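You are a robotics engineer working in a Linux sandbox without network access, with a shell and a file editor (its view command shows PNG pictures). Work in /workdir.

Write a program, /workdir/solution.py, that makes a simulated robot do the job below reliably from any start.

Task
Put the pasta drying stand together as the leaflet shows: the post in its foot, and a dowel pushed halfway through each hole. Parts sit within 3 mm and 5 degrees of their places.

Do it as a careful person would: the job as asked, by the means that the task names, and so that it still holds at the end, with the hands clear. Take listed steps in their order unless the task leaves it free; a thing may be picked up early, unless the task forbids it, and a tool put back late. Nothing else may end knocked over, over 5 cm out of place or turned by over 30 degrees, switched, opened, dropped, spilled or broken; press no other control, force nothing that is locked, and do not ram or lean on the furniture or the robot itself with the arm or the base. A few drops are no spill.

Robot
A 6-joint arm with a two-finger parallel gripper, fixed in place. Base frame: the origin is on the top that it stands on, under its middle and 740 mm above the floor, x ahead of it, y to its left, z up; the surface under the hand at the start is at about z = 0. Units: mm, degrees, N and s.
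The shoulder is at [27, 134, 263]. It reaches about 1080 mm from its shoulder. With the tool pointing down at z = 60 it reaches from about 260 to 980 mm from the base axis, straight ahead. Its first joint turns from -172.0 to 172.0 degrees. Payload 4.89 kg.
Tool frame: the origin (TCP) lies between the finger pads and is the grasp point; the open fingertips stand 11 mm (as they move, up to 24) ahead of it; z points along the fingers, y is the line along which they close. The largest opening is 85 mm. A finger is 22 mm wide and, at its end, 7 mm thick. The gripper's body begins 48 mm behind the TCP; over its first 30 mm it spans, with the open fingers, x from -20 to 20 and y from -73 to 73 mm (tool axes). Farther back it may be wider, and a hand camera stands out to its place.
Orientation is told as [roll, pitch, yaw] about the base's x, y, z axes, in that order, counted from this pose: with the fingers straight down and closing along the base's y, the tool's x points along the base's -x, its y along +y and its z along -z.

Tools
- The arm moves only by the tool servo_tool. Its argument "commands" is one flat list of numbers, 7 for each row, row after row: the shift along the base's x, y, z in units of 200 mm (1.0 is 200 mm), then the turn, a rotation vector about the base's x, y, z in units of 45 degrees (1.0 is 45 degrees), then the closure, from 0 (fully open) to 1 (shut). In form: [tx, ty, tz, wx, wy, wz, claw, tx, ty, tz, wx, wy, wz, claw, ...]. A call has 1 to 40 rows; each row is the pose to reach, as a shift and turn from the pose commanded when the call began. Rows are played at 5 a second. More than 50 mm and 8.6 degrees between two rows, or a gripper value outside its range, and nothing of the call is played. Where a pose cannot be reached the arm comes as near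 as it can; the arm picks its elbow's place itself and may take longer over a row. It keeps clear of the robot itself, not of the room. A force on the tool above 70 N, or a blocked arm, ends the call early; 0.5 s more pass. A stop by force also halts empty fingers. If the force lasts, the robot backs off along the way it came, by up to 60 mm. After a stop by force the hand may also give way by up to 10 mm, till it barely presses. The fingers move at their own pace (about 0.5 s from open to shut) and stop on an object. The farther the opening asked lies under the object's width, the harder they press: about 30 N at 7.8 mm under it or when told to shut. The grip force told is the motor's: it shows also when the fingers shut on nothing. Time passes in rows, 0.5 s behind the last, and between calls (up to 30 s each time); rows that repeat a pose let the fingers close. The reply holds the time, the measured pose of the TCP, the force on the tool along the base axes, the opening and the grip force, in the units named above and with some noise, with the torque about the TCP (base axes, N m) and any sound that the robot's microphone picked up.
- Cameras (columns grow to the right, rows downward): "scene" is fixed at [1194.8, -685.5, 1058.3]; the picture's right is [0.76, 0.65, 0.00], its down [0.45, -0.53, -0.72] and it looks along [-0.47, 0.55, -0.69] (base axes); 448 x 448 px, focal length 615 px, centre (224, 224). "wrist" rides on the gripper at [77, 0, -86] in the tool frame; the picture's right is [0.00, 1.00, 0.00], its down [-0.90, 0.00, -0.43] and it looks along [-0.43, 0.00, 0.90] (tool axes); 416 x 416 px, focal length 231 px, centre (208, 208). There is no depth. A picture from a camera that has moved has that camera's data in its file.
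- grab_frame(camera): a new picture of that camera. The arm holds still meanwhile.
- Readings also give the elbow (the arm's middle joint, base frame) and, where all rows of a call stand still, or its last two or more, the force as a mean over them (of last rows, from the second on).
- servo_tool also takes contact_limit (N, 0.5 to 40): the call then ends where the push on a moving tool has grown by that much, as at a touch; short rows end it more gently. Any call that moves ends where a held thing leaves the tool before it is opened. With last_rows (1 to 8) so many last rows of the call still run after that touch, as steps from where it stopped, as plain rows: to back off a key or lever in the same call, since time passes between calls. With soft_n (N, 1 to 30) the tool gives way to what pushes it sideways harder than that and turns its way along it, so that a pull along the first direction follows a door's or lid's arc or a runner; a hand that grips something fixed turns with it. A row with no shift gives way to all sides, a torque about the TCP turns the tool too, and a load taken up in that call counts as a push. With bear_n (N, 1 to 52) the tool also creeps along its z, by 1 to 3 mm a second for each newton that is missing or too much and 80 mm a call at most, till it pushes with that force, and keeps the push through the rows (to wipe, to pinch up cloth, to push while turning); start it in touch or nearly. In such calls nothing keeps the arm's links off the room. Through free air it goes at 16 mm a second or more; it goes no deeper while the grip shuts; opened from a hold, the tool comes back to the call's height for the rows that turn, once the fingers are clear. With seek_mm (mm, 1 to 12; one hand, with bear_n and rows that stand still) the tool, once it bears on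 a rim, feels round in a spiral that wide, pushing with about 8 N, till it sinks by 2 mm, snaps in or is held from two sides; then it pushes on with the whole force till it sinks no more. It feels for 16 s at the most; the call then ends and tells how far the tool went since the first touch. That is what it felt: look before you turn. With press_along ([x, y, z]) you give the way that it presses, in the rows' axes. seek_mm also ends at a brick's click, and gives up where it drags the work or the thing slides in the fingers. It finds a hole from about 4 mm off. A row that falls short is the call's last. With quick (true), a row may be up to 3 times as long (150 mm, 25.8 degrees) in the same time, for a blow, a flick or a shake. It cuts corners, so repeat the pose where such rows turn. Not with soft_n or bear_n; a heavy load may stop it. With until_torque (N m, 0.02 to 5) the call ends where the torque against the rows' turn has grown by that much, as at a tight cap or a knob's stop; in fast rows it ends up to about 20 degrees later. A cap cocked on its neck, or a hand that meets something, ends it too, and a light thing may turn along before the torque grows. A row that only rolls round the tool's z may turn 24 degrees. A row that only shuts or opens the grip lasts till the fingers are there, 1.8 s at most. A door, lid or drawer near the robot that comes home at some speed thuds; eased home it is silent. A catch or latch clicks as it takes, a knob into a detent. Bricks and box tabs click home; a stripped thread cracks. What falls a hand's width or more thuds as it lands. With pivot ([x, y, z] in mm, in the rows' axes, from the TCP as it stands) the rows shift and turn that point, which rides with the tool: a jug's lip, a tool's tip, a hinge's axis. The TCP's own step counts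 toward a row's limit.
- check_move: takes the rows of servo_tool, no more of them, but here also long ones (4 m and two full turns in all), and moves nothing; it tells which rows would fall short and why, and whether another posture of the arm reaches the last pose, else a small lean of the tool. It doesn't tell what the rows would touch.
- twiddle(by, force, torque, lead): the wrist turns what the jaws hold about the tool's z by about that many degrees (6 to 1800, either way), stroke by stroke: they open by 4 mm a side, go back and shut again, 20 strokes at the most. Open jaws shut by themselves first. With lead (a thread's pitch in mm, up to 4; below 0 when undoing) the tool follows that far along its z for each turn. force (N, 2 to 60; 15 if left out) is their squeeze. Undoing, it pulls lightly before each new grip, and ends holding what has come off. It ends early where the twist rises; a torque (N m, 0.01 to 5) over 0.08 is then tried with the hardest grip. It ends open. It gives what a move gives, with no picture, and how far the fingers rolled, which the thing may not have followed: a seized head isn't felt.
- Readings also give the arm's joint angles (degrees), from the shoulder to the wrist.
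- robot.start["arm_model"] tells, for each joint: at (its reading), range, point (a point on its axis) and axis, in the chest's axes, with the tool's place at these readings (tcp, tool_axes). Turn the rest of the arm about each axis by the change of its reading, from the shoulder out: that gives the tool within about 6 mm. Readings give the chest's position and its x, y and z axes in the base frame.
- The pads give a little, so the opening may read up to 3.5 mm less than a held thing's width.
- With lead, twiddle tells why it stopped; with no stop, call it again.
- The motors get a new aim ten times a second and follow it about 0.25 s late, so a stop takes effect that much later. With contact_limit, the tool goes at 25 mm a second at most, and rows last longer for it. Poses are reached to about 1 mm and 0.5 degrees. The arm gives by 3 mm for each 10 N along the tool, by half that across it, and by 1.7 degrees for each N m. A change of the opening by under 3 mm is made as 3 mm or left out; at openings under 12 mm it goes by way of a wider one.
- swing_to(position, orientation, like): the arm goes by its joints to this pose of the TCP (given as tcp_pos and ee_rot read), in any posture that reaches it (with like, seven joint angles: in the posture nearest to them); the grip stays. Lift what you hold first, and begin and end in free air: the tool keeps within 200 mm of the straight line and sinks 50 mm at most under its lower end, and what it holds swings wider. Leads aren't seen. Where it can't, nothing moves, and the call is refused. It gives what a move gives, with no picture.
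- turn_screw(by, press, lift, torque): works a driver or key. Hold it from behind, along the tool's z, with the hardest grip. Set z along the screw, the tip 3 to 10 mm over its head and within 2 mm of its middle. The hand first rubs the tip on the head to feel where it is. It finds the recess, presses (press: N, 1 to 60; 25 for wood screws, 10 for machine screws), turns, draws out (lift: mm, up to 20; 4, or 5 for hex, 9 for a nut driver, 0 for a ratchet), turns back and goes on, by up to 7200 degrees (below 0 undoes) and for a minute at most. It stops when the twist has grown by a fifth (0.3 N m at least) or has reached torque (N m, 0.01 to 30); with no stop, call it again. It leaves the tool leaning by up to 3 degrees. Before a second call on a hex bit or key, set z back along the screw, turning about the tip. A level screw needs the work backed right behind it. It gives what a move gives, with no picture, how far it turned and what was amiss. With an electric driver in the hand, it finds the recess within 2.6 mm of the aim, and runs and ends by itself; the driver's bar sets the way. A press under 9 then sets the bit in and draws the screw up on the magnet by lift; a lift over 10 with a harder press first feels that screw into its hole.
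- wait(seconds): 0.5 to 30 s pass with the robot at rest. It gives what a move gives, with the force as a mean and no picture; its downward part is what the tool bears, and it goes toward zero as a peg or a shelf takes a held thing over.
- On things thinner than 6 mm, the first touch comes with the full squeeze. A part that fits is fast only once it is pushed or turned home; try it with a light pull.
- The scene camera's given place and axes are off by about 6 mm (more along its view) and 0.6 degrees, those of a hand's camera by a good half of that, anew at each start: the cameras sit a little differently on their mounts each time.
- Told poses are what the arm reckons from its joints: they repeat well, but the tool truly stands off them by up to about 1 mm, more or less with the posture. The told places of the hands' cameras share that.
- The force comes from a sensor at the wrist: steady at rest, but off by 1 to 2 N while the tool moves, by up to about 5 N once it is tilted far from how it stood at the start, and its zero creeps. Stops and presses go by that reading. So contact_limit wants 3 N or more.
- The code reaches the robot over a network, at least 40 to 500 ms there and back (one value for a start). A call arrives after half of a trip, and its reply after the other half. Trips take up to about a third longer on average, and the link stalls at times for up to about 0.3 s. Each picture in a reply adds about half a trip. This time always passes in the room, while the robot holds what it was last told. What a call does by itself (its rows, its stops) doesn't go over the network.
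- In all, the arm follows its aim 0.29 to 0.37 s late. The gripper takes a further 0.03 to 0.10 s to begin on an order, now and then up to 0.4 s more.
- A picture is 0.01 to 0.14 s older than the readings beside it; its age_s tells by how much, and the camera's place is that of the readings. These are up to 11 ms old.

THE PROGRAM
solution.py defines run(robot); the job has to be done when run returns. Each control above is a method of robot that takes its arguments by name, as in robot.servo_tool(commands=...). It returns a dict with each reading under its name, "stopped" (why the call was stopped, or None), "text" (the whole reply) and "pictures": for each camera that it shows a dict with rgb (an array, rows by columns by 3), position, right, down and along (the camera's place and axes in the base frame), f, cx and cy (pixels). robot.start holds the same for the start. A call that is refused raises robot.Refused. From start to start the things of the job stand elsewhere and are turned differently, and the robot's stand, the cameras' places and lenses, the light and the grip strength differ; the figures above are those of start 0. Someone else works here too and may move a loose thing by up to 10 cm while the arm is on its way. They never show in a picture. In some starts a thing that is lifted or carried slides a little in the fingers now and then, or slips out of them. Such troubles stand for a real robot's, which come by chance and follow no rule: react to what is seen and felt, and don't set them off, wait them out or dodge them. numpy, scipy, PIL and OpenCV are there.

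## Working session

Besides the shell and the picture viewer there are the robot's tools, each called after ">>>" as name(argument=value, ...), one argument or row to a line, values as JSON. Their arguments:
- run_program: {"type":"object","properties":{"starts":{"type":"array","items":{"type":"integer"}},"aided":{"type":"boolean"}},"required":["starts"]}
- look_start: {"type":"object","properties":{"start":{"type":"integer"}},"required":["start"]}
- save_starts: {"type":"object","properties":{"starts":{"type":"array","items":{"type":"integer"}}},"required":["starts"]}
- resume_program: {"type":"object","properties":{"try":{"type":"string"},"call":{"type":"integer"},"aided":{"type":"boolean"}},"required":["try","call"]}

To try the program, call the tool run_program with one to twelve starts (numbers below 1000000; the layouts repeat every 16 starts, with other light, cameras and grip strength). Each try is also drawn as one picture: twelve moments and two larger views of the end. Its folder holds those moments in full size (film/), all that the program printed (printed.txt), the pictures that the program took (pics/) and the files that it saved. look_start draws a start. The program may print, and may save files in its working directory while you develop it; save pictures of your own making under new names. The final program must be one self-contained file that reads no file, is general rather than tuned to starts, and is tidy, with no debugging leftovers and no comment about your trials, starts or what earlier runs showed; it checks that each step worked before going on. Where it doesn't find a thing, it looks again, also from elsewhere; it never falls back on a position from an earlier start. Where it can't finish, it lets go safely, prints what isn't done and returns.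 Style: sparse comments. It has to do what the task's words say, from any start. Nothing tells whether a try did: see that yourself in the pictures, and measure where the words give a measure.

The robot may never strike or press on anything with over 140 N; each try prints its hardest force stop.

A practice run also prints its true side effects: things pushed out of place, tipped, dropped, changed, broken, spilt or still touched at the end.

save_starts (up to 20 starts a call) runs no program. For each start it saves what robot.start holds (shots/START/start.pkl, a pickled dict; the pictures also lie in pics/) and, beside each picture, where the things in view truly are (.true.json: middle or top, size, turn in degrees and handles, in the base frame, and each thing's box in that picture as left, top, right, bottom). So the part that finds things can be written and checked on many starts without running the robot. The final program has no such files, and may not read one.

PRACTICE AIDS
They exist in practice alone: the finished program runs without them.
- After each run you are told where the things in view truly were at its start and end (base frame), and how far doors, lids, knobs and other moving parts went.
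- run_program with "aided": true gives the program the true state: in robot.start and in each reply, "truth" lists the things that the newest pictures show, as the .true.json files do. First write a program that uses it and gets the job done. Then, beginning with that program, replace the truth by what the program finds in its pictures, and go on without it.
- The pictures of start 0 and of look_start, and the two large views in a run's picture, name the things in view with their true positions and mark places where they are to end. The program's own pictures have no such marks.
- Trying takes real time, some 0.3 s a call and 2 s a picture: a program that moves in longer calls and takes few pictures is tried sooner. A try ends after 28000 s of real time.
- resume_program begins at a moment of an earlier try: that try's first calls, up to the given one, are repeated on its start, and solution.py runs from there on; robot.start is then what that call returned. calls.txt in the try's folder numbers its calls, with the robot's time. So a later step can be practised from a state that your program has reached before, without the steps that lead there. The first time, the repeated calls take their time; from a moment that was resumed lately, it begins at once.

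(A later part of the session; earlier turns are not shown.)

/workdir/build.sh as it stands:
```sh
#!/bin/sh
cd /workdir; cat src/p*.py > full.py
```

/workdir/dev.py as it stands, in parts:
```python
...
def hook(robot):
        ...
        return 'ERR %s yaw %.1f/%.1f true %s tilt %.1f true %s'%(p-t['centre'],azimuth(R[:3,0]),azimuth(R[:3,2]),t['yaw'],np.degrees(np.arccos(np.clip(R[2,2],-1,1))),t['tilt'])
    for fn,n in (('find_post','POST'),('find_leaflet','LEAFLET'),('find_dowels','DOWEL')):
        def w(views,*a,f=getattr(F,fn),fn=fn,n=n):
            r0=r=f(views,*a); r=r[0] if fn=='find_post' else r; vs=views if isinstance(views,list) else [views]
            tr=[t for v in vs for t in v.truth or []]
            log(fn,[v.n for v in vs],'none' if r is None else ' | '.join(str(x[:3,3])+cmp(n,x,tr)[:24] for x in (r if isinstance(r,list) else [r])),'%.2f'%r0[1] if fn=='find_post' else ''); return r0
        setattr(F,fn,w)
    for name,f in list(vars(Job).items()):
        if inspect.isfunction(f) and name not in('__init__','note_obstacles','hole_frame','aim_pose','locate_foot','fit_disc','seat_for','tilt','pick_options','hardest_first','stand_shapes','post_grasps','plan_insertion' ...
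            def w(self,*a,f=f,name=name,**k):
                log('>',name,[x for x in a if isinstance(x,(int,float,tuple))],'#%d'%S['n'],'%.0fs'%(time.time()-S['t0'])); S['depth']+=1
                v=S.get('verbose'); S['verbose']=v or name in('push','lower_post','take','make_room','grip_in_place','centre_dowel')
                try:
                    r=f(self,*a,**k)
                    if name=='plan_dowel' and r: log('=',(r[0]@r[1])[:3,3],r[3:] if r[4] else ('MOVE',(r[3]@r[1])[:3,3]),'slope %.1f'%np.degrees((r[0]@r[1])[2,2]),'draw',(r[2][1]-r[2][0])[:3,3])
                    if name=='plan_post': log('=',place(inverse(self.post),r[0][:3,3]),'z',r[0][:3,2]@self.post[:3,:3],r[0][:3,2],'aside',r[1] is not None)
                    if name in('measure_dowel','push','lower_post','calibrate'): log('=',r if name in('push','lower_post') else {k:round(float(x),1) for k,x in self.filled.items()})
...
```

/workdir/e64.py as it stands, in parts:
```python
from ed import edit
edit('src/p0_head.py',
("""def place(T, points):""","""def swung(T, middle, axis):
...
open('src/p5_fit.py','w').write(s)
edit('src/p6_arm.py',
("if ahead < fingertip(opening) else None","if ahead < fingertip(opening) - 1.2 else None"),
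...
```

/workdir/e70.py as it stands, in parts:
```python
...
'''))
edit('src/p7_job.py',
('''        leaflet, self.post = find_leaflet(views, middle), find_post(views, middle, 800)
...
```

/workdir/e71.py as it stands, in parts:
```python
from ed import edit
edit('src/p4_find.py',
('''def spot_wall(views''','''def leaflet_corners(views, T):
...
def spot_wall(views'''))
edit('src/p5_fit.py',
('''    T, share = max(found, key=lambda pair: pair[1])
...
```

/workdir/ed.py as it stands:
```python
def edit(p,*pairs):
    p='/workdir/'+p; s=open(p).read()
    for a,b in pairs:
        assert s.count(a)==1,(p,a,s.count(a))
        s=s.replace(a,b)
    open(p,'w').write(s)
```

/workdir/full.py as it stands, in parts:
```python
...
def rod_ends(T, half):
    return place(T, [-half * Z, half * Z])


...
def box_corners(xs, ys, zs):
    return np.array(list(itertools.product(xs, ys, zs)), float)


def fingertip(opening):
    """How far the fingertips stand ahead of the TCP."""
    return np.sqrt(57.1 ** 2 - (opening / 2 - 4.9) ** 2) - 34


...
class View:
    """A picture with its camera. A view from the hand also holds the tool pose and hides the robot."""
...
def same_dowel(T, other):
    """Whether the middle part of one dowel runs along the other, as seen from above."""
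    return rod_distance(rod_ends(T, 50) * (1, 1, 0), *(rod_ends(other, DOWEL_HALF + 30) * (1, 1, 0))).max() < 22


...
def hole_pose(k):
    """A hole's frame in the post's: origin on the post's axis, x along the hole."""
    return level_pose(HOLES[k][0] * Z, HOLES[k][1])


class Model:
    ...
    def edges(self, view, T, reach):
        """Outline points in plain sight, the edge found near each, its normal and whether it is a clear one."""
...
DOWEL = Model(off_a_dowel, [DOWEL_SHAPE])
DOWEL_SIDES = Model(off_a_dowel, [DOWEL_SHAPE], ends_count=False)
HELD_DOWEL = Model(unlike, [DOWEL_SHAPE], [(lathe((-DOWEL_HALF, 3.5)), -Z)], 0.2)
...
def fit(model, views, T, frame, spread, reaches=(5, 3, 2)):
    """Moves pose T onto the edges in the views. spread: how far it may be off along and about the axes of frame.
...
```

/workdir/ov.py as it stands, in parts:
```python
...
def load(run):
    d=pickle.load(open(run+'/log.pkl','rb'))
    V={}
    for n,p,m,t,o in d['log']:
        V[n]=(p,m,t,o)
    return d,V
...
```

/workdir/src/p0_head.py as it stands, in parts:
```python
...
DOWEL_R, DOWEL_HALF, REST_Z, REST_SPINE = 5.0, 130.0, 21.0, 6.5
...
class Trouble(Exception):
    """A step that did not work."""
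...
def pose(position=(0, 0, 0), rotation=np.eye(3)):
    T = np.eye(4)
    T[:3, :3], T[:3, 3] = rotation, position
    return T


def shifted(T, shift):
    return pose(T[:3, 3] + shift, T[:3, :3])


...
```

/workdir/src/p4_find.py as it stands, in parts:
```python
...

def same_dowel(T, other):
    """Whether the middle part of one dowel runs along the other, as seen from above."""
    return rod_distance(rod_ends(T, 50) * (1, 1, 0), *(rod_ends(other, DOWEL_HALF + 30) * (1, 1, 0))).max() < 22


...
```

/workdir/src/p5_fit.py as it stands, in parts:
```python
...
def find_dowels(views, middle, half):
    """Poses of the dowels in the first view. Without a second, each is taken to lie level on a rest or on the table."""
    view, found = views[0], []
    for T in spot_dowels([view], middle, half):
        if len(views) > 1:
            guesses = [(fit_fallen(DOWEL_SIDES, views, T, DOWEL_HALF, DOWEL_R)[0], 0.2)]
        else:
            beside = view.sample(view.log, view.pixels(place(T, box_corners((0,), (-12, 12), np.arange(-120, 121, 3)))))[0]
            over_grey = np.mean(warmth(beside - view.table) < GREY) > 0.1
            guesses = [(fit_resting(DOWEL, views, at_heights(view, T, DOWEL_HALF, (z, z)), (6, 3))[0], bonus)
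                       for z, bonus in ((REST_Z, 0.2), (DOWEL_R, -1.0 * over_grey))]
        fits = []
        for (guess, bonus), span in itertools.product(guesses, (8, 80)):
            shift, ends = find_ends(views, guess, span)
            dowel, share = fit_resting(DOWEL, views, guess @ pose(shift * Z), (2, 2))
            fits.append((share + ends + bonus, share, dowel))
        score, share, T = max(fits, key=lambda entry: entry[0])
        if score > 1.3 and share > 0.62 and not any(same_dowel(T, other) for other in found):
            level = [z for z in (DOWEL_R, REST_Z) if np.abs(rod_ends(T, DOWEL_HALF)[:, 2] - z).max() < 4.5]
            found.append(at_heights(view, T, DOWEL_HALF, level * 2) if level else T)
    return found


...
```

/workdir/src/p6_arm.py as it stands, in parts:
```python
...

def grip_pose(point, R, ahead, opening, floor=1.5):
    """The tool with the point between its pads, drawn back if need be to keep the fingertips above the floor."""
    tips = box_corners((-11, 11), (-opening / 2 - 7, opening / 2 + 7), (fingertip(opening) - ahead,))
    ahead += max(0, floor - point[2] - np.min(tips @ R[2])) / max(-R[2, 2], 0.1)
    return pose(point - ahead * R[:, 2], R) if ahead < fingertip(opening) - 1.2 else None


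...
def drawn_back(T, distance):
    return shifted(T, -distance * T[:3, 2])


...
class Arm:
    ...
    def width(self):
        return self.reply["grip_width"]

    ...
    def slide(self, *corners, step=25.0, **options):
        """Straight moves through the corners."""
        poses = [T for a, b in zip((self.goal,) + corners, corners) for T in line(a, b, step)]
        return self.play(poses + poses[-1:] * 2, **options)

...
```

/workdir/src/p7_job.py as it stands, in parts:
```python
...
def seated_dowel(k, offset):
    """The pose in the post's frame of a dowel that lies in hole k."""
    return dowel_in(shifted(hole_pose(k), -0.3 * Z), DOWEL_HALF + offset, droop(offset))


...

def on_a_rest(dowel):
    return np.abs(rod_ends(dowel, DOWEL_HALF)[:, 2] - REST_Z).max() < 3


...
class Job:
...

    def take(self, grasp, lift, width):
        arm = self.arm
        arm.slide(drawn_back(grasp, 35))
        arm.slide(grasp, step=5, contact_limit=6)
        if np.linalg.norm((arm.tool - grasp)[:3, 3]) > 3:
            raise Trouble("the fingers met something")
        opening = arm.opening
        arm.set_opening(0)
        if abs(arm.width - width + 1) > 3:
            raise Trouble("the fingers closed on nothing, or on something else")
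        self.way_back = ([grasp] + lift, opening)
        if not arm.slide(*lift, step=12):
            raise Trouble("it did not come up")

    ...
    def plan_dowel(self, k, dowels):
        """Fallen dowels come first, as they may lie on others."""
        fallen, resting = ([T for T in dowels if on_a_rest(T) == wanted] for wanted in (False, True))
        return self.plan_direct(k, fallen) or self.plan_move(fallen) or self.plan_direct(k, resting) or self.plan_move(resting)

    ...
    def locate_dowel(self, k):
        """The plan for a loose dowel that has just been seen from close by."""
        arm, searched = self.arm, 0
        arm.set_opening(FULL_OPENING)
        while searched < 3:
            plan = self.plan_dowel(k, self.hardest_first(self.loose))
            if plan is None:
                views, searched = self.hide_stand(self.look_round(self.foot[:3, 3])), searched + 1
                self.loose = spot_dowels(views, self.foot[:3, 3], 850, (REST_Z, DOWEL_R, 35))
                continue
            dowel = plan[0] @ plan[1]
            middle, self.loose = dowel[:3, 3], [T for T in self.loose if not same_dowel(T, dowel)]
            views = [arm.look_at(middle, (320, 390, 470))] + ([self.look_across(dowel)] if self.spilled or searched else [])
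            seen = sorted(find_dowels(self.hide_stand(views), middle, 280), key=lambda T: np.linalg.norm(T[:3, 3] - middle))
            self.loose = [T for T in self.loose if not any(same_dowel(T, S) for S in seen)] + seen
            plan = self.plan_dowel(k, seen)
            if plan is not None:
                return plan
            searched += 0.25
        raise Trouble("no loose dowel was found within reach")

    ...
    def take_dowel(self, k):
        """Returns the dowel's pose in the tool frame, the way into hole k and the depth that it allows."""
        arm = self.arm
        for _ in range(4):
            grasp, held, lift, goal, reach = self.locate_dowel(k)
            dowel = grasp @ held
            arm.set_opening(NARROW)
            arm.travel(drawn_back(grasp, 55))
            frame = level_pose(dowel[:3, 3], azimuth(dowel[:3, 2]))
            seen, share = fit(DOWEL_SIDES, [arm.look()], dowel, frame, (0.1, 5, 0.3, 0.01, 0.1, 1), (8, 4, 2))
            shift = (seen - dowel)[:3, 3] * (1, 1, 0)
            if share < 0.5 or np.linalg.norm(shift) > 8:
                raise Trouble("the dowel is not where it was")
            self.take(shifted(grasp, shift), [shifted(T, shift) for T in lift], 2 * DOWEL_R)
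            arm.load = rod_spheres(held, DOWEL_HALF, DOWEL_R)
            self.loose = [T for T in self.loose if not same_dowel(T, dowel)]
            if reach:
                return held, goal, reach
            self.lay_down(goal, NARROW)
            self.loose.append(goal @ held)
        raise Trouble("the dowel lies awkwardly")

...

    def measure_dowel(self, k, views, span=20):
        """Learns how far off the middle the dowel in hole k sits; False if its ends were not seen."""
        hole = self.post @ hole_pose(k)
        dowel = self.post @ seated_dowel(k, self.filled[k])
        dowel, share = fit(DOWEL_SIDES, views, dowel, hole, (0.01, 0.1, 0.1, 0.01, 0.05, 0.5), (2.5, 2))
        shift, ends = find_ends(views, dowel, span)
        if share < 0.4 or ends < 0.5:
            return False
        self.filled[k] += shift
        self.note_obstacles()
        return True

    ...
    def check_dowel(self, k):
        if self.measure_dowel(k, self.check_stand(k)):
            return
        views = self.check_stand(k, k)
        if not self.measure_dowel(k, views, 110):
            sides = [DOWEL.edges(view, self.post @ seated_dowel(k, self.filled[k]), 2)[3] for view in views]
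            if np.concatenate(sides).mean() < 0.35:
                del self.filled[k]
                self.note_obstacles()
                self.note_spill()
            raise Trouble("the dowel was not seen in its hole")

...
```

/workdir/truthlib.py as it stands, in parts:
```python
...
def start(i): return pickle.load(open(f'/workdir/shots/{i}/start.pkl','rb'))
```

```bash
cd /workdir && sed -n '/> aim \[2, 0, 24\] #277/,/fill_hole \[3\]/p' runs/035_start154/out.txt | cut -c1-170 | grep -v "note_spill\|> release\|> let_go\|plan_move\|fit DISC\|fit STAND\|fit SEATED\|HELD_DOWEL" | sed 's/stopped in row \([0-9]*\).*\[.tcp_pos/row \1 tcp/' | head -64
```

```text
    > aim [2, 0, 24] #277 631s
      > look_at_held_dowel [] #280 643s
    > push [24, -24, 130.0] #281 647s
      #282 [ 719.4 -187.5  196.7] F [0.9 0.5 1.7] w 10.1 T [0.04, -0.07, 0.02]
      #283 [ 719.4 -187.5  196.7] F [0.9 0.5 1.7] w 10.1 T [0.04, -0.06, 0.0]
      #284 [ 709.1 -182.6  196.1] F [ 0.7 -0.1  1.8] w 10.1 T [0.06, -0.14, -0.01]
      #285 [ 700.4 -179.2  196.3] F [ 1.3 -0.3  1.8] w 10.1 T [0.02, -0.08, 0.12]
      #286 [ 691.2 -175.3  196.2] F [ 0.4 -0.5  1.9] w 10.1 T [0.13, -0.08, 0.03]
      #287 [ 682.6 -170.6  195.3] F [ 1.1 -0.7  1.8] w 10.1 T [0.07, -0.04, 0.09]
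      #288 [ 673.3 -167.9  195.4] F [ 0.8 -0.5  2.1] w 10.1 T [0.08, -0.09, 0.06]
      #289 [ 657.7 -161.4  194.3] F [ 1.  -0.3  2. ] w 10.1 T [0.01, -0.02, 0.1]
      #290 [ 643.4 -155.2  193.8] F [ 1.  -0.5  2. ] w 10.1 T [0.04, -0.04, 0.12]
      #291 [ 628.7 -149.6  193.6] F [ 1.1 -0.6  2. ] w 10.1 T [0.04, 0.0, 0.06]
      #292 [ 613.7 -143.3  192.7] F [ 0.8 -0.8  1.7] w 10.1 T [0.06, -0.11, 0.06]
      #293 [ 598.7 -138.3  191.8] F [ 0.7 -1.   2. ] w 10.1 T [0.05, -0.16, 0.07]
      #294 [ 584.1 -132.1  191.6] F [ 0.7 -1.   1.6] w 10.1 T [-0.02, -0.06, 0.08]
      #295 [ 570.9 -127.   191. ] F [ 0.8 -1.2  1.9] w 10.1 T [-0.01, -0.07, 0.05]
      #296 [ 575.7 -130.2  190.1] F [0.7 0.1 1.9] w 10.1 T [0.06, -0.08, 0.01]
      = 130.0
    > leave_dowel [2, 0, np.float64(130.0)] #296 681s
  > check_dowel [2] #298 685s
    > check_stand [2] #298 685s
    > measure_dowel [2] #301 691s
      fit DOWEL_SIDES [301] share 0.20 moved [ 0. -0.  0.] [-0. -0.  0.] ERR [ 1.2 -1.6 23.6] yaw -117.0/158.3 true 128.0 tilt 90.0 true 9
      = {0: -0.5, 1: 0.0, 2: 0.0}
    > check_stand [2, 2] #301 691s
    > measure_dowel [2, 110] #307 699s
      fit DOWEL_SIDES [304, 307] share 0.21 moved [0. 0. 0.] [ 0.  -0.   0.3] ERR [ 1.1 -1.7 23.7] yaw -140.0/158.7 true 128.0 tilt 90.0 true 9
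      = {0: -0.5, 1: 0.0, 2: 0.0}
    !! the dowel was not seen in its hole
  !! the dowel was not seen in its hole
> fill_hole [2] #307 699s
  > check_dowel [2] #307 699s
    > check_stand [2] #307 699s
    > measure_dowel [2] #310 702s
      fit DOWEL_SIDES [310] share 0.09 moved [ 0. -0. -0.] [-0.  -0.   0.2] ERR [ 0.9 -1.8 23.6] yaw 90.5/158.6 true 128.0 tilt 89.9 true 9
      = {0: -0.5, 1: 0.0, 2: 0.0}
    > check_stand [2, 2] #310 702s
    > measure_dowel [2, 110] #315 710s
      fit DOWEL_SIDES [313, 315] share 0.16 moved [-0.  0.  0.] [ 0.  -0.   0.2] ERR [ 0.8 -1.4 23.7] yaw -159.6/158.6 true 128.0 tilt 90.0 true 9
      = {0: -0.5, 1: 0.0, 2: 0.0}
    !! the dowel was not seen in its hole
  !! the dowel was not seen in its hole
> fill_hole [2] #315 710s
  > check_dowel [2] #315 710s
    > check_stand [2] #315 710s
    > measure_dowel [2] #318 714s
      fit DOWEL_SIDES [318] share 0.20 moved [ 0. -0.  0.] [-0.  -0.  -0.3] ERR [ 1.5 -0.8 23.6] yaw -110.5/157.8 true 128.0 tilt 90.0 true 9
      = {0: -0.5, 1: 0.0, 2: 0.0}
    > check_stand [2, 2] #318 714s
    > measure_dowel [2, 110] #324 723s
      fit DOWEL_SIDES [321, 324] share 0.17 moved [-0.  0.  0.] [0.  0.  0.2] ERR [ 0.9 -1.9 23.6] yaw -115.5/158.7 true 128.0 tilt 90.0 true 9
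      = {0: -0.5, 1: 0.0, 2: 0.0}
    !! the dowel was not seen in its hole
  !! the dowel was not seen in its hole
> fill_hole [2] #324 723s
  > check_dowel [2] #324 723s
    > check_stand [2] #324 723s
    > measure_dowel [2] #327 729s
      fit DOWEL_SIDES [327] share 0.14 moved [-0.  0.  0.] [ 0.  -0.  -0.4] ERR [ 1.3 -1.5 23.6] yaw -73.8/158.0 true 128.0 tilt 90.1 true 9
      = {0: -0.5, 1: 0.0, 2: 0.0}
    > check_stand [2, 2] #327 729s
    > measure_dowel [2, 110] #334 742s
      fit DOWEL_SIDES [331, 334] share 0.11 moved [ 0. -0.  0.] [-0.  -0.   0.5] ERR [ 0.7 -1.4 23.7] yaw 156.7/158.9 true 128.0 tilt 89.9 true 9
```

```bash
cd /workdir && cat > t_held.py <<'EOF'
import sys,glob,pickle
from full import *
np.set_printoptions(precision=1,suppress=True,linewidth=200)
for d in sorted(sum((glob.glob('runs/%s*'%a) for a in sys.argv[1:]),[])):
    try: L=pickle.load(open(d+'/log.pkl','rb'))
    except Exception: continue
    log={e[0]:e for e in L['log']}; g={}
    for f in L['fits']:
        if f[0]=='HELD_DOWEL': g.setdefault(f[1][0],[]).append(f)
    for n,fs in g.items():
        f=max(fs,key=lambda f:f[7]); v=View(*log[n][1:])
        tr=[np.array(t['centre']) for t in log[n][1].get('truth') or [] if t['name']=='dowel']
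        if not tr: continue
        c=min(tr,key=lambda p:np.linalg.norm(p-f[6][:3,3])); fr=f[3]
        if np.linalg.norm(c-f[6][:3,3])>30: continue
        out=[((f[6][:3,3]-c)@fr[:3,0],f[7])]
        for sx in (1,4):
            sp=np.array(f[4]); sp[0]=sx; sp[2]=min(sp[2],0.5)
            R,s=fit(HELD_DOWEL,[v],f[6],fr,sp,(3,2,2)); out.append(((R[:3,3]-c)@fr[:3,0],s))
        print(d[5:],n,int(f[4][2]>1),' '.join('%.1f %.2f'%o for o in out),flush=True)
EOF
(python t_held.py 033 > /tmp/a.txt & python t_held.py 034 035 > /tmp/b.txt; wait); python - <<'EOF'
import numpy as np
for fn in('/tmp/a.txt','/tmp/b.txt'):
    R=[l.split() for l in open(fn)]; A=np.array([[float(x) for x in r[2:]] for r in R])
    ok=np.abs(A[:,1])<3
    print(fn,len(A),'mean',A[ok].mean(0).round(2),'sd',A[ok].std(0).round(2))
    for r,a in zip(R,A):
        if abs(a[1])>=3 or abs(a[5])>5: print(' '.join(r))
EOF
```

```text
/tmp/a.txt 58 mean [0.55 0.01 0.89 0.03 0.9  0.05 0.9 ] sd [0.5  0.75 0.07 1.09 0.06 1.36 0.06]
033_start139 118 0 -3.4 0.82 -2.3 0.84 -0.6 0.80
033_start142 299 1 -26.6 0.42 -26.0 0.36 -26.9 0.37
033_start142 569 1 -8.4 0.65 -8.2 0.62 -7.9 0.60
033_start146 260 0 0.1 0.75 4.0 0.89 5.3 0.89
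/tmp/b.txt 54 mean [ 0.32 -0.59  0.89 -0.36  0.9  -0.28  0.9 ] sd [0.47 0.86 0.06 0.96 0.05 1.23 0.05]
034_start149 715 0 -3.4 0.86 -1.3 0.97 -0.6 0.97
035_start152 277 0 -5.8 0.87 -2.3 0.91 -1.2 0.88
035_start153 449 0 -3.2 0.93 -1.2 0.95 -0.8 0.95
035_start154 257 1 -11.3 0.85 -10.7 0.88 -10.6 0.88
035_start154 269 1 -12.5 0.77 -12.6 0.75 -12.7 0.76
035_start154 274 1 -12.4 0.76 -15.1 0.68 -15.5 0.68
035_start154 280 1 -12.2 0.74 -11.4 0.79 -11.4 0.78
```

```bash
cd /workdir && grep -h "find_dowels \[[0-9]*, " runs/035*/out.txt | tr '|' '\n' | sed 's/.*find_dowels \[[0-9, ]*\]/FIRST/' | grep -v " 21\. *\]\| 5\. *\]\|none" | cut -c1-70 | paste - - | column -t -s$'\t' | head -40; grep -B7 "left the tool" runs/035_start151/out.txt | grep -v "!!" | cut -c1-150 | grep "take \[\|#[0-9]* \[\|STOP"
```

```text
      #374 STOP stopped in row 11: the held thing left the tool; the commanded pose is now the measured one ['tcp_pos: [476.0, -140.9, 312.5]', 'ft_fo
      > take [10.0] #471 1089s
        #472 [896.3 -16.1  59.2] F [0.  0.8 0.7] w 23.6 T [-0.11, -0.03, -0.03]
        #473 [904.3 -17.8  25.5] F [0.1 0.6 1.4] w 23.6 T [-0.04, -0.05, -0.03]
        #474 [904.2 -17.9  25.7] F [0.1 0.9 1.7] w 10.1 T [-0.07, 0.04, -0.02]
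        #475 [903.7 -17.7 100. ] F [-0.3  0.5 -0.5] w 10.1 T [-0.05, -0.09, -0.04]
      #476 STOP stopped in row 6: the held thing left the tool; the commanded pose is now the measured one ['tcp_pos: [862.7, 32.4, 198.9]', 'ft_force
      > take [10.0] #496 1140s
        #497 [895.4   7.5  59. ] F [-0.4  0.9  0.6] w 23.6 T [-0.14, -0.07, -0.03]
        #498 [902.4   6.2  25.5] F [-0.5  0.6  1. ] w 23.6 T [-0.06, 0.0, -0.02]
        #499 [902.2   6.2  25.9] F [-0.1  0.6  1.2] w 10.1 T [-0.03, -0.05, -0.02]
        #500 STOP stopped in row 6: the held thing left the tool; the commanded pose is now the measured one ['tcp_pos: [902.0, 6.2, 73.3]', 'ft_forcebash: column: command not found
```

```bash
cd /workdir && grep -h "find_dowels \[[0-9]*, " runs/035*/out.txt | tr '|' '\n' | sed 's/.*find_dowels \[[0-9, ]*\]/FIRST/' | grep -v " 21\. *\]\| 5\. *\]\|none" | cut -c1-55 | paste - - | head -30; sed -n '/fill_hole \[5\]/,$p' runs/035_start152/out.txt | grep "find_dowels\|= \[\|!! no\|handy" | cut -c1-170 | awk '!s[$0]++' | head -24
```

```text
 [ 233.7 -417.6   14.7]ERR [-0.3 -1.6 -0.3] yaw 	FIRST [ 146.2 -899.8   12.8]ERR [-0.8 -0.8  1.8] yaw 
 [ 220.5 -255.    16.9]ERR [ 1.5  0.  -4.1] yaw 	FIRST [ 241.  -212.8   24.4]ERR [ 0.  -0.8 -0.6] yaw 
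 [545.4 210.1  12. ]ERR [ 5.4  1.1 -7. ] yaw 	 [349.  278.6  16. ]ERR [-3.   1.6 -5. ] yaw 
FIRST [  85.5 -294.8   24.5]ERR [0.5 0.2 0.5] yaw 92 	 [ 178.9 -676.9   20.2]ERR [0.9 0.1 1.2] yaw -1 
FIRST [ 231.5 -382.9    8.2]ERR [1.5 1.1 3.2] yaw -1 	 [  85.7 -294.5   24.8]ERR [0.7 0.5 0.8] yaw 93 
FIRST [  85.5 -294.6   24.7]ERR [0.5 0.4 0.7] yaw 93 	 [  85.8 -294.    24.4]ERR [-0.2  1.   0.4] yaw 
FIRST [  85.9 -294.2   24.6]ERR [-0.1  0.8  0.6] yaw 	FIRST [  86.  -294.4   24.6]ERR [-0.   0.6  0.6] yaw 
FIRST [  85.9 -294.8   24.6]ERR [-0.1  0.2  0.6] yaw 	FIRST [  85.8 -294.3   24.7]ERR [-0.2  0.7  0.7] yaw 
FIRST [  85.6 -295.1   23.4]ERR [-0.4 -0.1 -0.6] yaw 	FIRST [  86.  -294.4   24.8]ERR [0.  0.6 0.8] yaw 93 
FIRST [  85.6 -293.9   23.2]ERR [-0.4  1.1 -0.8] yaw 	 [  77.6 -153.1   28.8]ERR [ -8.4 141.9   4.8]  
FIRST [  85.4 -295.6   21.9]ERR [-0.6 -0.6 -2.1] yaw 	FIRST [  85.7 -294.6   23.7]ERR [-0.3  0.4 -0.3] yaw 
FIRST [  86.  -294.5   24.8]ERR [-0.   0.5  0.8] yaw 	FIRST [  85.8 -294.    24. ]ERR [-0.2  1.  -0. ] yaw 
FIRST [  85.7 -295.3   24. ]ERR [-0.3 -0.3 -0. ] yaw 	FIRST [  85.7 -294.9   23.7]ERR [-0.3  0.1 -0.3] yaw 
FIRST [  85.9 -294.6   24. ]ERR [-0.1  0.4 -0. ] yaw 	FIRST [  85.5 -294.9   23.1]ERR [-0.5  0.1 -0.9] yaw 
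FIRST [  86.  -294.8   24.1]ERR [-0.   0.2  0.1] yaw 	FIRST [  85.8 -294.8   24. ]ERR [-0.2  0.2 -0. ] yaw 
FIRST [  85.7 -294.5   24.3]ERR [-0.3  0.5  0.3] yaw 	FIRST [  85.9 -294.5   23.9]ERR [-0.1  0.5 -0.1] yaw 
FIRST [  86.  -294.9   23.8]ERR [-0.   0.1 -0.2] yaw 	FIRST [  85.6 -294.7   23.4]ERR [-0.4  0.3 -0.6] yaw 
FIRST [  86.1 -294.6   24.2]ERR [0.1 0.4 0.2] yaw 93 	FIRST [  85.4 -294.8   20.4]ERR [-0.6  0.2 -3.6] yaw 
FIRST [ 102.7 -296.1   21.7]ERR [0.7 0.9 0.7] yaw -1 	 [ 105.5 -291.    63.4]ERR [ 0.5 -1.   2.4] yaw 
FIRST [ 173.5 -752.5   18.9]ERR [ 1.5 -1.5 -0.1] yaw 	FIRST [ 307.3 -278.1    9.2]ERR [ 1.3 -1.1  2.2] yaw 
 [ 505.4 -256.2   10.9]ERR [ 0.4 -2.2  5.9] yaw 	 [ 455.2 -157.3   23.8]ERR [  9.2  26.7 -51.2]  
 [ 420.6 -170.3   14.4]ERR [ 0.6  5.7 -9.6] yaw 	 [ 254.5 -259.1   17.6]ERR [-0.5 -0.1 -0.4] yaw 
FIRST [ 239.3 -292.8   20.7]ERR [-0.7 -0.8  1.7] yaw 	FIRST  
          = [  92.2 -427.2   35. ] ((180, 0), 35) slope -0.0 draw [0. 0. 2.]
        find_dowels [396, 398] [  85.9 -294.2   24.6]ERR [-0.1  0.8  0.6] yaw 
          = [  87.2 -294.7   21. ] ((180, 0), 90) slope 0.0 draw [  7.  -99.8   2. ]
        find_dowels [409, 411] [  86.  -294.4   24.6]ERR [-0.   0.6  0.6] yaw 
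        !! no loose dowel was found within reach
      !! no loose dowel was found within reach
    !! no loose dowel was found within reach
  !! no loose dowel was found within reach
          = [  89.7 -297.2   21. ] ((180, 0), 35) slope 0.0 draw [  7.  -99.8   2. ]
        find_dowels [423, 425] [  85.9 -294.8   24.6]ERR [-0.1  0.2  0.6] yaw 
        find_dowels [436, 438] [  85.8 -294.3   24.7]ERR [-0.2  0.7  0.7] yaw 
          = [  84.7 -292.2   21. ] ((180, 0), 35) slope 0.0 draw [  7.  -99.8   2. ]
        find_dowels [449, 451] [  85.6 -295.1   23.4]ERR [-0.4 -0.1 -0.6] yaw 
          = [  87.2 -292.2   21. ] ((180, 12), 35) slope 0.0 draw [  7.  -99.8   2. ]
        find_dowels [463, 465] [  86.  -294.4   24.8]ERR [0.  0.6 0.8] yaw 93 
          = [  92.2 -429.7   35. ] ((180, 0), 35) slope -0.0 draw [0. 0. 2.]
        find_dowels [476, 478] [  85.6 -293.9   23.2]ERR [-0.4  1.1 -0.8] yaw | [  77.6 -153.1   28.8]ERR [ -8.4 141.9   4.8]  
          = [  84.7 -294.7   21. ] ((180, -12), 35) slope 0.0 draw [  7.  -99.8   2. ]
        find_dowels [489, 491] [  85.4 -295.6   21.9]ERR [-0.6 -0.6 -2.1] yaw 
        find_dowels [503, 505] [  85.7 -294.6   23.7]ERR [-0.3  0.4 -0.3] yaw 
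          = [  89.7 -312.2   21. ] ((180, 12), 35) slope 0.0 draw [  1.7 -50.    2. ]
        find_dowels [525, 528] [  86.  -294.5   24.8]ERR [-0.   0.5  0.8] yaw 
          = [  89.7 -344.7   21. ] ((180, 0), 35) slope -0.0 draw [  1.7 -50.    2. ]
        find_dowels [540, 543] [  85.8 -294.    24. ]ERR [-0.2  1.  -0. ] yaw 
```

```bash
cd /workdir && cat > e72.py <<'EOF'
from ed import edit
edit('src/p7_job.py',
('''            plan = self.plan_dowel(k, seen)
            if plan is not None:
                return plan
''','''            plan = self.plan_dowel(k, seen)
            # The height of a fallen dowel is trusted only from pictures that were aimed at it.
            if plan is not None and (on_a_rest(plan[0] @ plan[1]) or same_dowel(plan[0] @ plan[1], dowel)):
                return plan
'''),
('''    def measure_dowel(self, k, views, span=20):
        """Learns how far off the middle the dowel in hole k sits; False if its ends were not seen."""
        hole = self.post @ hole_pose(k)
        dowel = self.post @ seated_dowel(k, self.filled[k])
        dowel, share = fit(DOWEL_SIDES, views, dowel, hole, (0.01, 0.1, 0.1, 0.01, 0.05, 0.5), (2.5, 2))
''','''    def fit_seated(self, k, views):
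        dowel = self.post @ seated_dowel(k, self.filled[k])
        return fit(DOWEL_SIDES, views, dowel, self.post @ hole_pose(k), (0.01, 0.1, 0.1, 0.01, 0.05, 0.5), (2.5, 2))

    def measure_dowel(self, k, views, span=20):
        """Learns how far off the middle the dowel in hole k sits; False if its ends were not seen."""
        dowel, share = self.fit_seated(k, views)
'''),
('''            sides = [DOWEL.edges(view, self.post @ seated_dowel(k, self.filled[k]), 2)[3] for view in views]
            if np.concatenate(sides).mean() < 0.35:
''','''            if self.fit_seated(k, views)[1] < 0.33:
'''))
s=open('dev.py').read().replace("'hide_stand','plan_direct'","'hide_stand','plan_direct','fit_seated'"); open('dev.py','w').write(s)
EOF
PYTHONPATH=. python e72.py; ./build.sh; sed -n '387,391p' runs/035_start158/calls.txt | cut -c1-150; cat > solution.py <<'EOF'
def run(robot):
    def go(rows,name):
        r=robot.servo_tool(commands=[float(v) for row in rows for v in row]); print(name,r['tcp_pos'],r['ft_force'],r['grip_width'],r['grasp_force'],(r['stopped'] or '')[:70]); return r
    def still(c,n=3,dz=0): return [[0,0,dz/200,0,0,0,c]]*n
    print(robot.start['tcp_pos'])
    O=1-24/85
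    for i in range(3):
        go(still(1),'shut'); go(still(O),'open')
    for i in range(3):
        go(still(1-14/85),'14'); go(still(1),'shut'); go(still(O),'open')
    go(still(O,3,0.8),'up')
    for i in range(3):
        go(still(1),'shut'); go(still(O),'open')
EOF
```

```text
387 893.9 s servo_tool
388 896.5 s servo_tool
389 899.1 s servo_tool
390 902.8 s servo_tool
391 913.3 s servo_tool
```

>>> resume_program(
  try="035_start158",
  call=388,
)

```text
start 158: the program ran to its end; ended at 933 s after 22 calls; force stops 1, the hardest at 74 N; side effects: none; picture: runs/036_start158/film.png
truly, at the start (base frame, mm): round foot middle [533.0, -296.0, 14.0], turned -22.0 degrees; drilled post middle [780.0, -345.0, 17.0], turned 71.0 degrees; dowel middle [271.0, -396.0, 21.0], turned 3.0 degrees; dowel middle [269.0, -349.0, 21.0], turned 3.0 degrees; dowel middle [267.0, -304.0, 21.0], turned 3.0 degrees; dowel middle [827.0, -277.0, 21.0], turned 2.0 degrees; dowel middle [825.0, -230.0, 21.0], turned 2.0 degrees; dowel middle [824.0, -185.0, 21.0], turned 2.0 degrees; orzo jar middle [930.0, 195.0, 63.0], turned 10.0 degrees; post block middle [740.0, -95.0, 13.0], turned 0.0 degrees; durum flour bag middle [1070.0, 185.0, 90.0], turned -8.0 degrees; dowel rest middle [825.0, -231.0, 11.0], turned 2.0 degrees; leaflet middle [418.0, 11.0, 133.0], turned -6.0 degrees
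truly, at the end (base frame, mm): round foot middle [533.0, -296.0, 14.0], turned -22.0 degrees; drilled post middle [533.0, -296.0, 148.0], turned -112.0 degrees; dowel middle [535.0, -299.0, 176.0], turned 129.0 degrees; dowel middle [353.0, -206.0, 5.0], turned 16.0 degrees; dowel middle [533.0, -296.0, 200.0], turned 157.0 degrees; dowel middle [533.0, -296.0, 128.0], turned -113.0 degrees; dowel middle [533.0, -296.0, 152.0], turned -82.0 degrees; dowel middle [126.0, -171.0, 5.0], turned -123.0 degrees; dowel rest middle [270.0, -346.0, 11.0], turned 4.0 degrees; leaflet middle [435.0, 44.0, 133.0], turned -13.0 degrees; post block middle [740.0, -95.0, 13.0], turned 0.0 degrees
[372.2, -201.1, 25.9]
shut [371.7, -201.1, 26.3] [1.6, -0.2, -0.4] 9.9 31.7 stopped in row 3: the force on the tool passed its limit at 74 N (the 
open [371.8, -201.1, 27.9] [0.8, 0.0, -0.1] 23.7 0.0 
shut [371.8, -201.1, 27.9] [0.8, 0.2, -0.1] 9.9 31.4 
open [371.8, -201.1, 27.9] [0.5, 0.0, -0.3] 23.7 0.1 
shut [371.8, -201.1, 27.9] [1.0, -0.1, -0.5] 9.9 31.8 
open [371.8, -201.1, 27.9] [1.1, -0.1, -0.2] 23.7 0.1 
14 [371.8, -201.1, 27.9] [0.9, 0.1, -0.4] 13.5 0.0 
shut [371.8, -201.1, 27.9] [0.7, 0.1, -0.3] 9.9 30.9 
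open [371.8, -201.1, 27.8] [0.8, -0.1, -0.2] 23.7 0.0 
14 [371.8, -201.1, 27.8] [0.9, -0.1, -0.1] 14.0 0.0 
shut [371.8, -201.1, 27.8] [0.9, -0.1, -0.5] 9.9 31.6 
open [371.8, -201.1, 27.8] [0.9, 0.3, -0.5] 23.7 0.1 
14 [371.8, -201.1, 27.8] [0.8, 0.1, -0.5] 13.5 0.0 
shut [371.8, -201.1, 27.8] [0.9, -0.1, -0.4] 9.9 32.1 
open [371.8, -201.1, 27.8] [0.8, -0.1, -0.2] 23.7 0.2 
up [371.6, -201.1, 28.7] [0.8, 0.0, -0.3] 23.7 0.1 
shut [371.6, -201.2, 28.7] [1.1, -0.2, -0.7] 9.9 32.7 
open [371.6, -201.2, 28.7] [0.8, -0.1, -0.3] 23.7 0.0 
shut [371.6, -201.2, 28.7] [1.0, 0.0, -0.4] 9.9 32.3 
open [371.6, -201.2, 28.7] [1.0, -0.1, -0.7] 23.7 0.0 
shut [371.6, -201.1, 28.7] [1.0, 0.1, -0.6] 9.9 31.7 
open [371.6, -201.1, 28.6] [0.8, -0.2, -0.5] 23.7 0.0
```

```bash
cd /workdir && cat > e73.py <<'EOF'
from ed import edit
edit('src/p0_head.py',
('''    """The tool with the point between its pads, drawn back if need be to keep the fingertips above the floor."""
    tips = box_corners((-11, 11), (-opening / 2 - 7, opening / 2 + 7), (fingertip(opening) - ahead,))
    ahead += max(0, floor - point[2] - np.min(tips @ R[2])) / max(-R[2, 2], 0.1)
    return pose(point - ahead * R[:, 2], R) if ahead < fingertip(opening) - 1.2 else None
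''','''    """The tool with the point between its pads, drawn back if need be to keep the shutting fingertips above the floor."""
    length = fingertip(opening - 13)
    tips = box_corners((-11, 11), (-opening / 2 - 7, opening / 2 + 7), (length - ahead,))
    ahead += max(0, floor - point[2] - np.min(tips @ R[2])) / max(-R[2, 2], 0.1)
    return pose(point - ahead * R[:, 2], R) if ahead < length - 1.2 else None
''')) if 'def grip_pose' in open('src/p0_head.py').read() else edit('src/p6_arm.py',
('''    """The tool with the point between its pads, drawn back if need be to keep the fingertips above the floor."""
    tips = box_corners((-11, 11), (-opening / 2 - 7, opening / 2 + 7), (fingertip(opening) - ahead,))
    ahead += max(0, floor - point[2] - np.min(tips @ R[2])) / max(-R[2, 2], 0.1)
    return pose(point - ahead * R[:, 2], R) if ahead < fingertip(opening) - 1.2 else None
''','''    """The tool with the point between its pads, drawn back if need be to keep the shutting fingertips above the floor."""
    length = fingertip(opening - 13)
    tips = box_corners((-11, 11), (-opening / 2 - 7, opening / 2 + 7), (length - ahead,))
    ahead += max(0, floor - point[2] - np.min(tips @ R[2])) / max(-R[2, 2], 0.1)
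    return pose(point - ahead * R[:, 2], R) if ahead < length - 1.2 else None
'''))
edit('src/p7_job.py',
('''def on_a_rest(dowel):
    return np.abs(rod_ends(dowel, DOWEL_HALF)[:, 2] - REST_Z).max() < 3
''','''def on_a_rest(dowel):
    return lies_at(dowel, REST_Z)
'''),
('''    def take(self, grasp, lift, width):
        arm = self.arm
        arm.slide(drawn_back(grasp, 35))
        arm.slide(grasp, step=5, contact_limit=6)
        if np.linalg.norm((arm.tool - grasp)[:3, 3]) > 3:
            raise Trouble("the fingers met something")
        opening = arm.opening
''','''    def take(self, grasp, lift, width, feel=0.0):
        """Grips and lifts a thing of this width. feel: how far below the grasp to feel for the table."""
        arm, opening = self.arm, self.arm.opening
        arm.slide(drawn_back(grasp, 35))
        if not arm.slide(shifted(grasp, -feel * Z), step=5, contact_limit=6):
            # The fingertips reach forward as they shut, and would wedge on what they touch.
            arm.slide(shifted(arm.goal, (fingertip(width) - fingertip(opening) + 0.6) * Z))
        if np.linalg.norm((arm.tool - grasp)[:3, 3]) > 3.5:
            raise Trouble("the fingers met something")
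'''),
('''[shifted(T, shift) for T in lift], 2 * DOWEL_R)''','''[shifted(T, shift) for T in lift], 2 * DOWEL_R, 4.5 * lies_at(dowel, DOWEL_R))'''))
edit('src/p4_find.py',
('''def same_dowel(T, other):''','''def lies_at(dowel, height, within=3.0):
    return np.abs(rod_ends(dowel, DOWEL_HALF)[:, 2] - height).max() < within


def same_dowel(T, other):'''))
edit('src/p5_fit.py',
('''if np.abs(rod_ends(T, DOWEL_HALF)[:, 2] - z).max() < 4.5]''','''if lies_at(T, z, 4.5)]'''))
EOF
PYTHONPATH=. python e73.py; ./build.sh; grep -n "grip_pose(" src/*.py | cut -c1-170; cat sim2.py | head -40
```

```text
src/p6_arm.py:6:def grip_pose(point, R, ahead, opening, floor=1.5):
src/p7_job.py:288:                tools = [T @ inverse(held)] + [grip_pose(place(T, along * Z), rod_frame(T, False) @ hand_turn(*angles), 8, opening, 0)
src/p7_job.py:365:            grasp = grip_pose(place(post, along * Z), rod_frame(post, False) @ hand_turn(yaw, lean, roll), 8, 46)
src/p7_job.py:569:            grasp = grip_pose(point, R @ hand_turn(0, lean, roll), 15, NARROW, floor)
import sys,time,itertools
from feas import *
from t_route import job
import full as F
from scipy.spatial.transform import Rotation
np.set_printoptions(precision=0,suppress=True,linewidth=220)
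class V:
    def __init__(s,a): s.tool=a.tool
    def hide(s,*a): pass
    log=None
    def without(s,*a): return s
    def sample(s,*a): return 0,False
    def pixels(s,*a): return 0
    def without(s,*a): return s
    def set_mount(s,*a): pass
def play(self,poses,learn=.5,**o):
    poses=list(poses); q=self.kin.solve(poses); S['rows']+=len(poses)
    if np.isnan(q).any(): print('   NAN in play',[f.function for f in __import__('inspect').stack(0)[1:4]]); q=q[~np.isnan(q).any(1)]
    if len(q)==0: return False
    if self.load is not None and sys._getframe(1).f_code.co_name=='travel':
        p=np.array([place(T,self.load[5,:3]) for T in poses]); ins=place(inverse(self.room.wall),p)[:,1]+TABLE_DEPTH
        fd=self.room.fixed_distances(p*(1,1,0)+30*Z)[:3].min(0)
        S['carry'].append(np.column_stack([ins,np.linalg.norm((p-J.foot[:3,3])[:,:2],axis=1),fd,p[:,2]]))
    T=poses[-1]; self.goal=T
    self.reply=dict(self.reply,**{'tcp_pos':T[:3,3],'ee_rot':Rotation.from_matrix(T[:3,:3]@DOWN).as_euler('xyz',degrees=True),'joint angles':np.insert(q[-1],2,0),'grip_width':max(self.opening,9.6),'stopped':None,'ft_force':[0,0,0]})
    return True
S=dict(rows=0)
Arm.play=play; Arm.look=lambda s:V(s)
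F.fit=lambda m,v,T,*a,**k:(T,1.0); F.shows_hole=lambda *a:True; F.find_ends=lambda *a:(0,1.0)
for i in map(int,sys.argv[1:]):
    J=job(i); t=time.time(); S['rows']=0; S['carry']=[]; J.arm.room.random=np.random.default_rng(int(time.time()))
    if i in(10,14):
        r=np.linalg.norm((place(J.room.leaflet,LEAFLET_TOP)-K.base)[:,:2],axis=1).min(); J.room.leaflet=shifted(J.room.leaflet,{10:16,14:68}[i]*J.room.leaflet[:3,1])
    ALL=list(J.loose); F.find_dowels=lambda v,m,h:[T for T in ALL if np.linalg.norm(T[:3,3]-m)<150 and not any(np.linalg.norm((T-U)[:3,3])<9 for U in used)]
    F.spot_dowels=lambda *a:[T for T in ALL if not any(np.linalg.norm((T-U)[:3,3])<9 for U in used)]
    used=[]; out=[]; td=Job.take_dowel
    def take(k):
        r=td(J,k); S['last']=(J.arm.goal,*r); used.append(J.way_back[0][0]@r[0]); return r
    J.take_dowel=take
    for k in range(len(ALL)):
```

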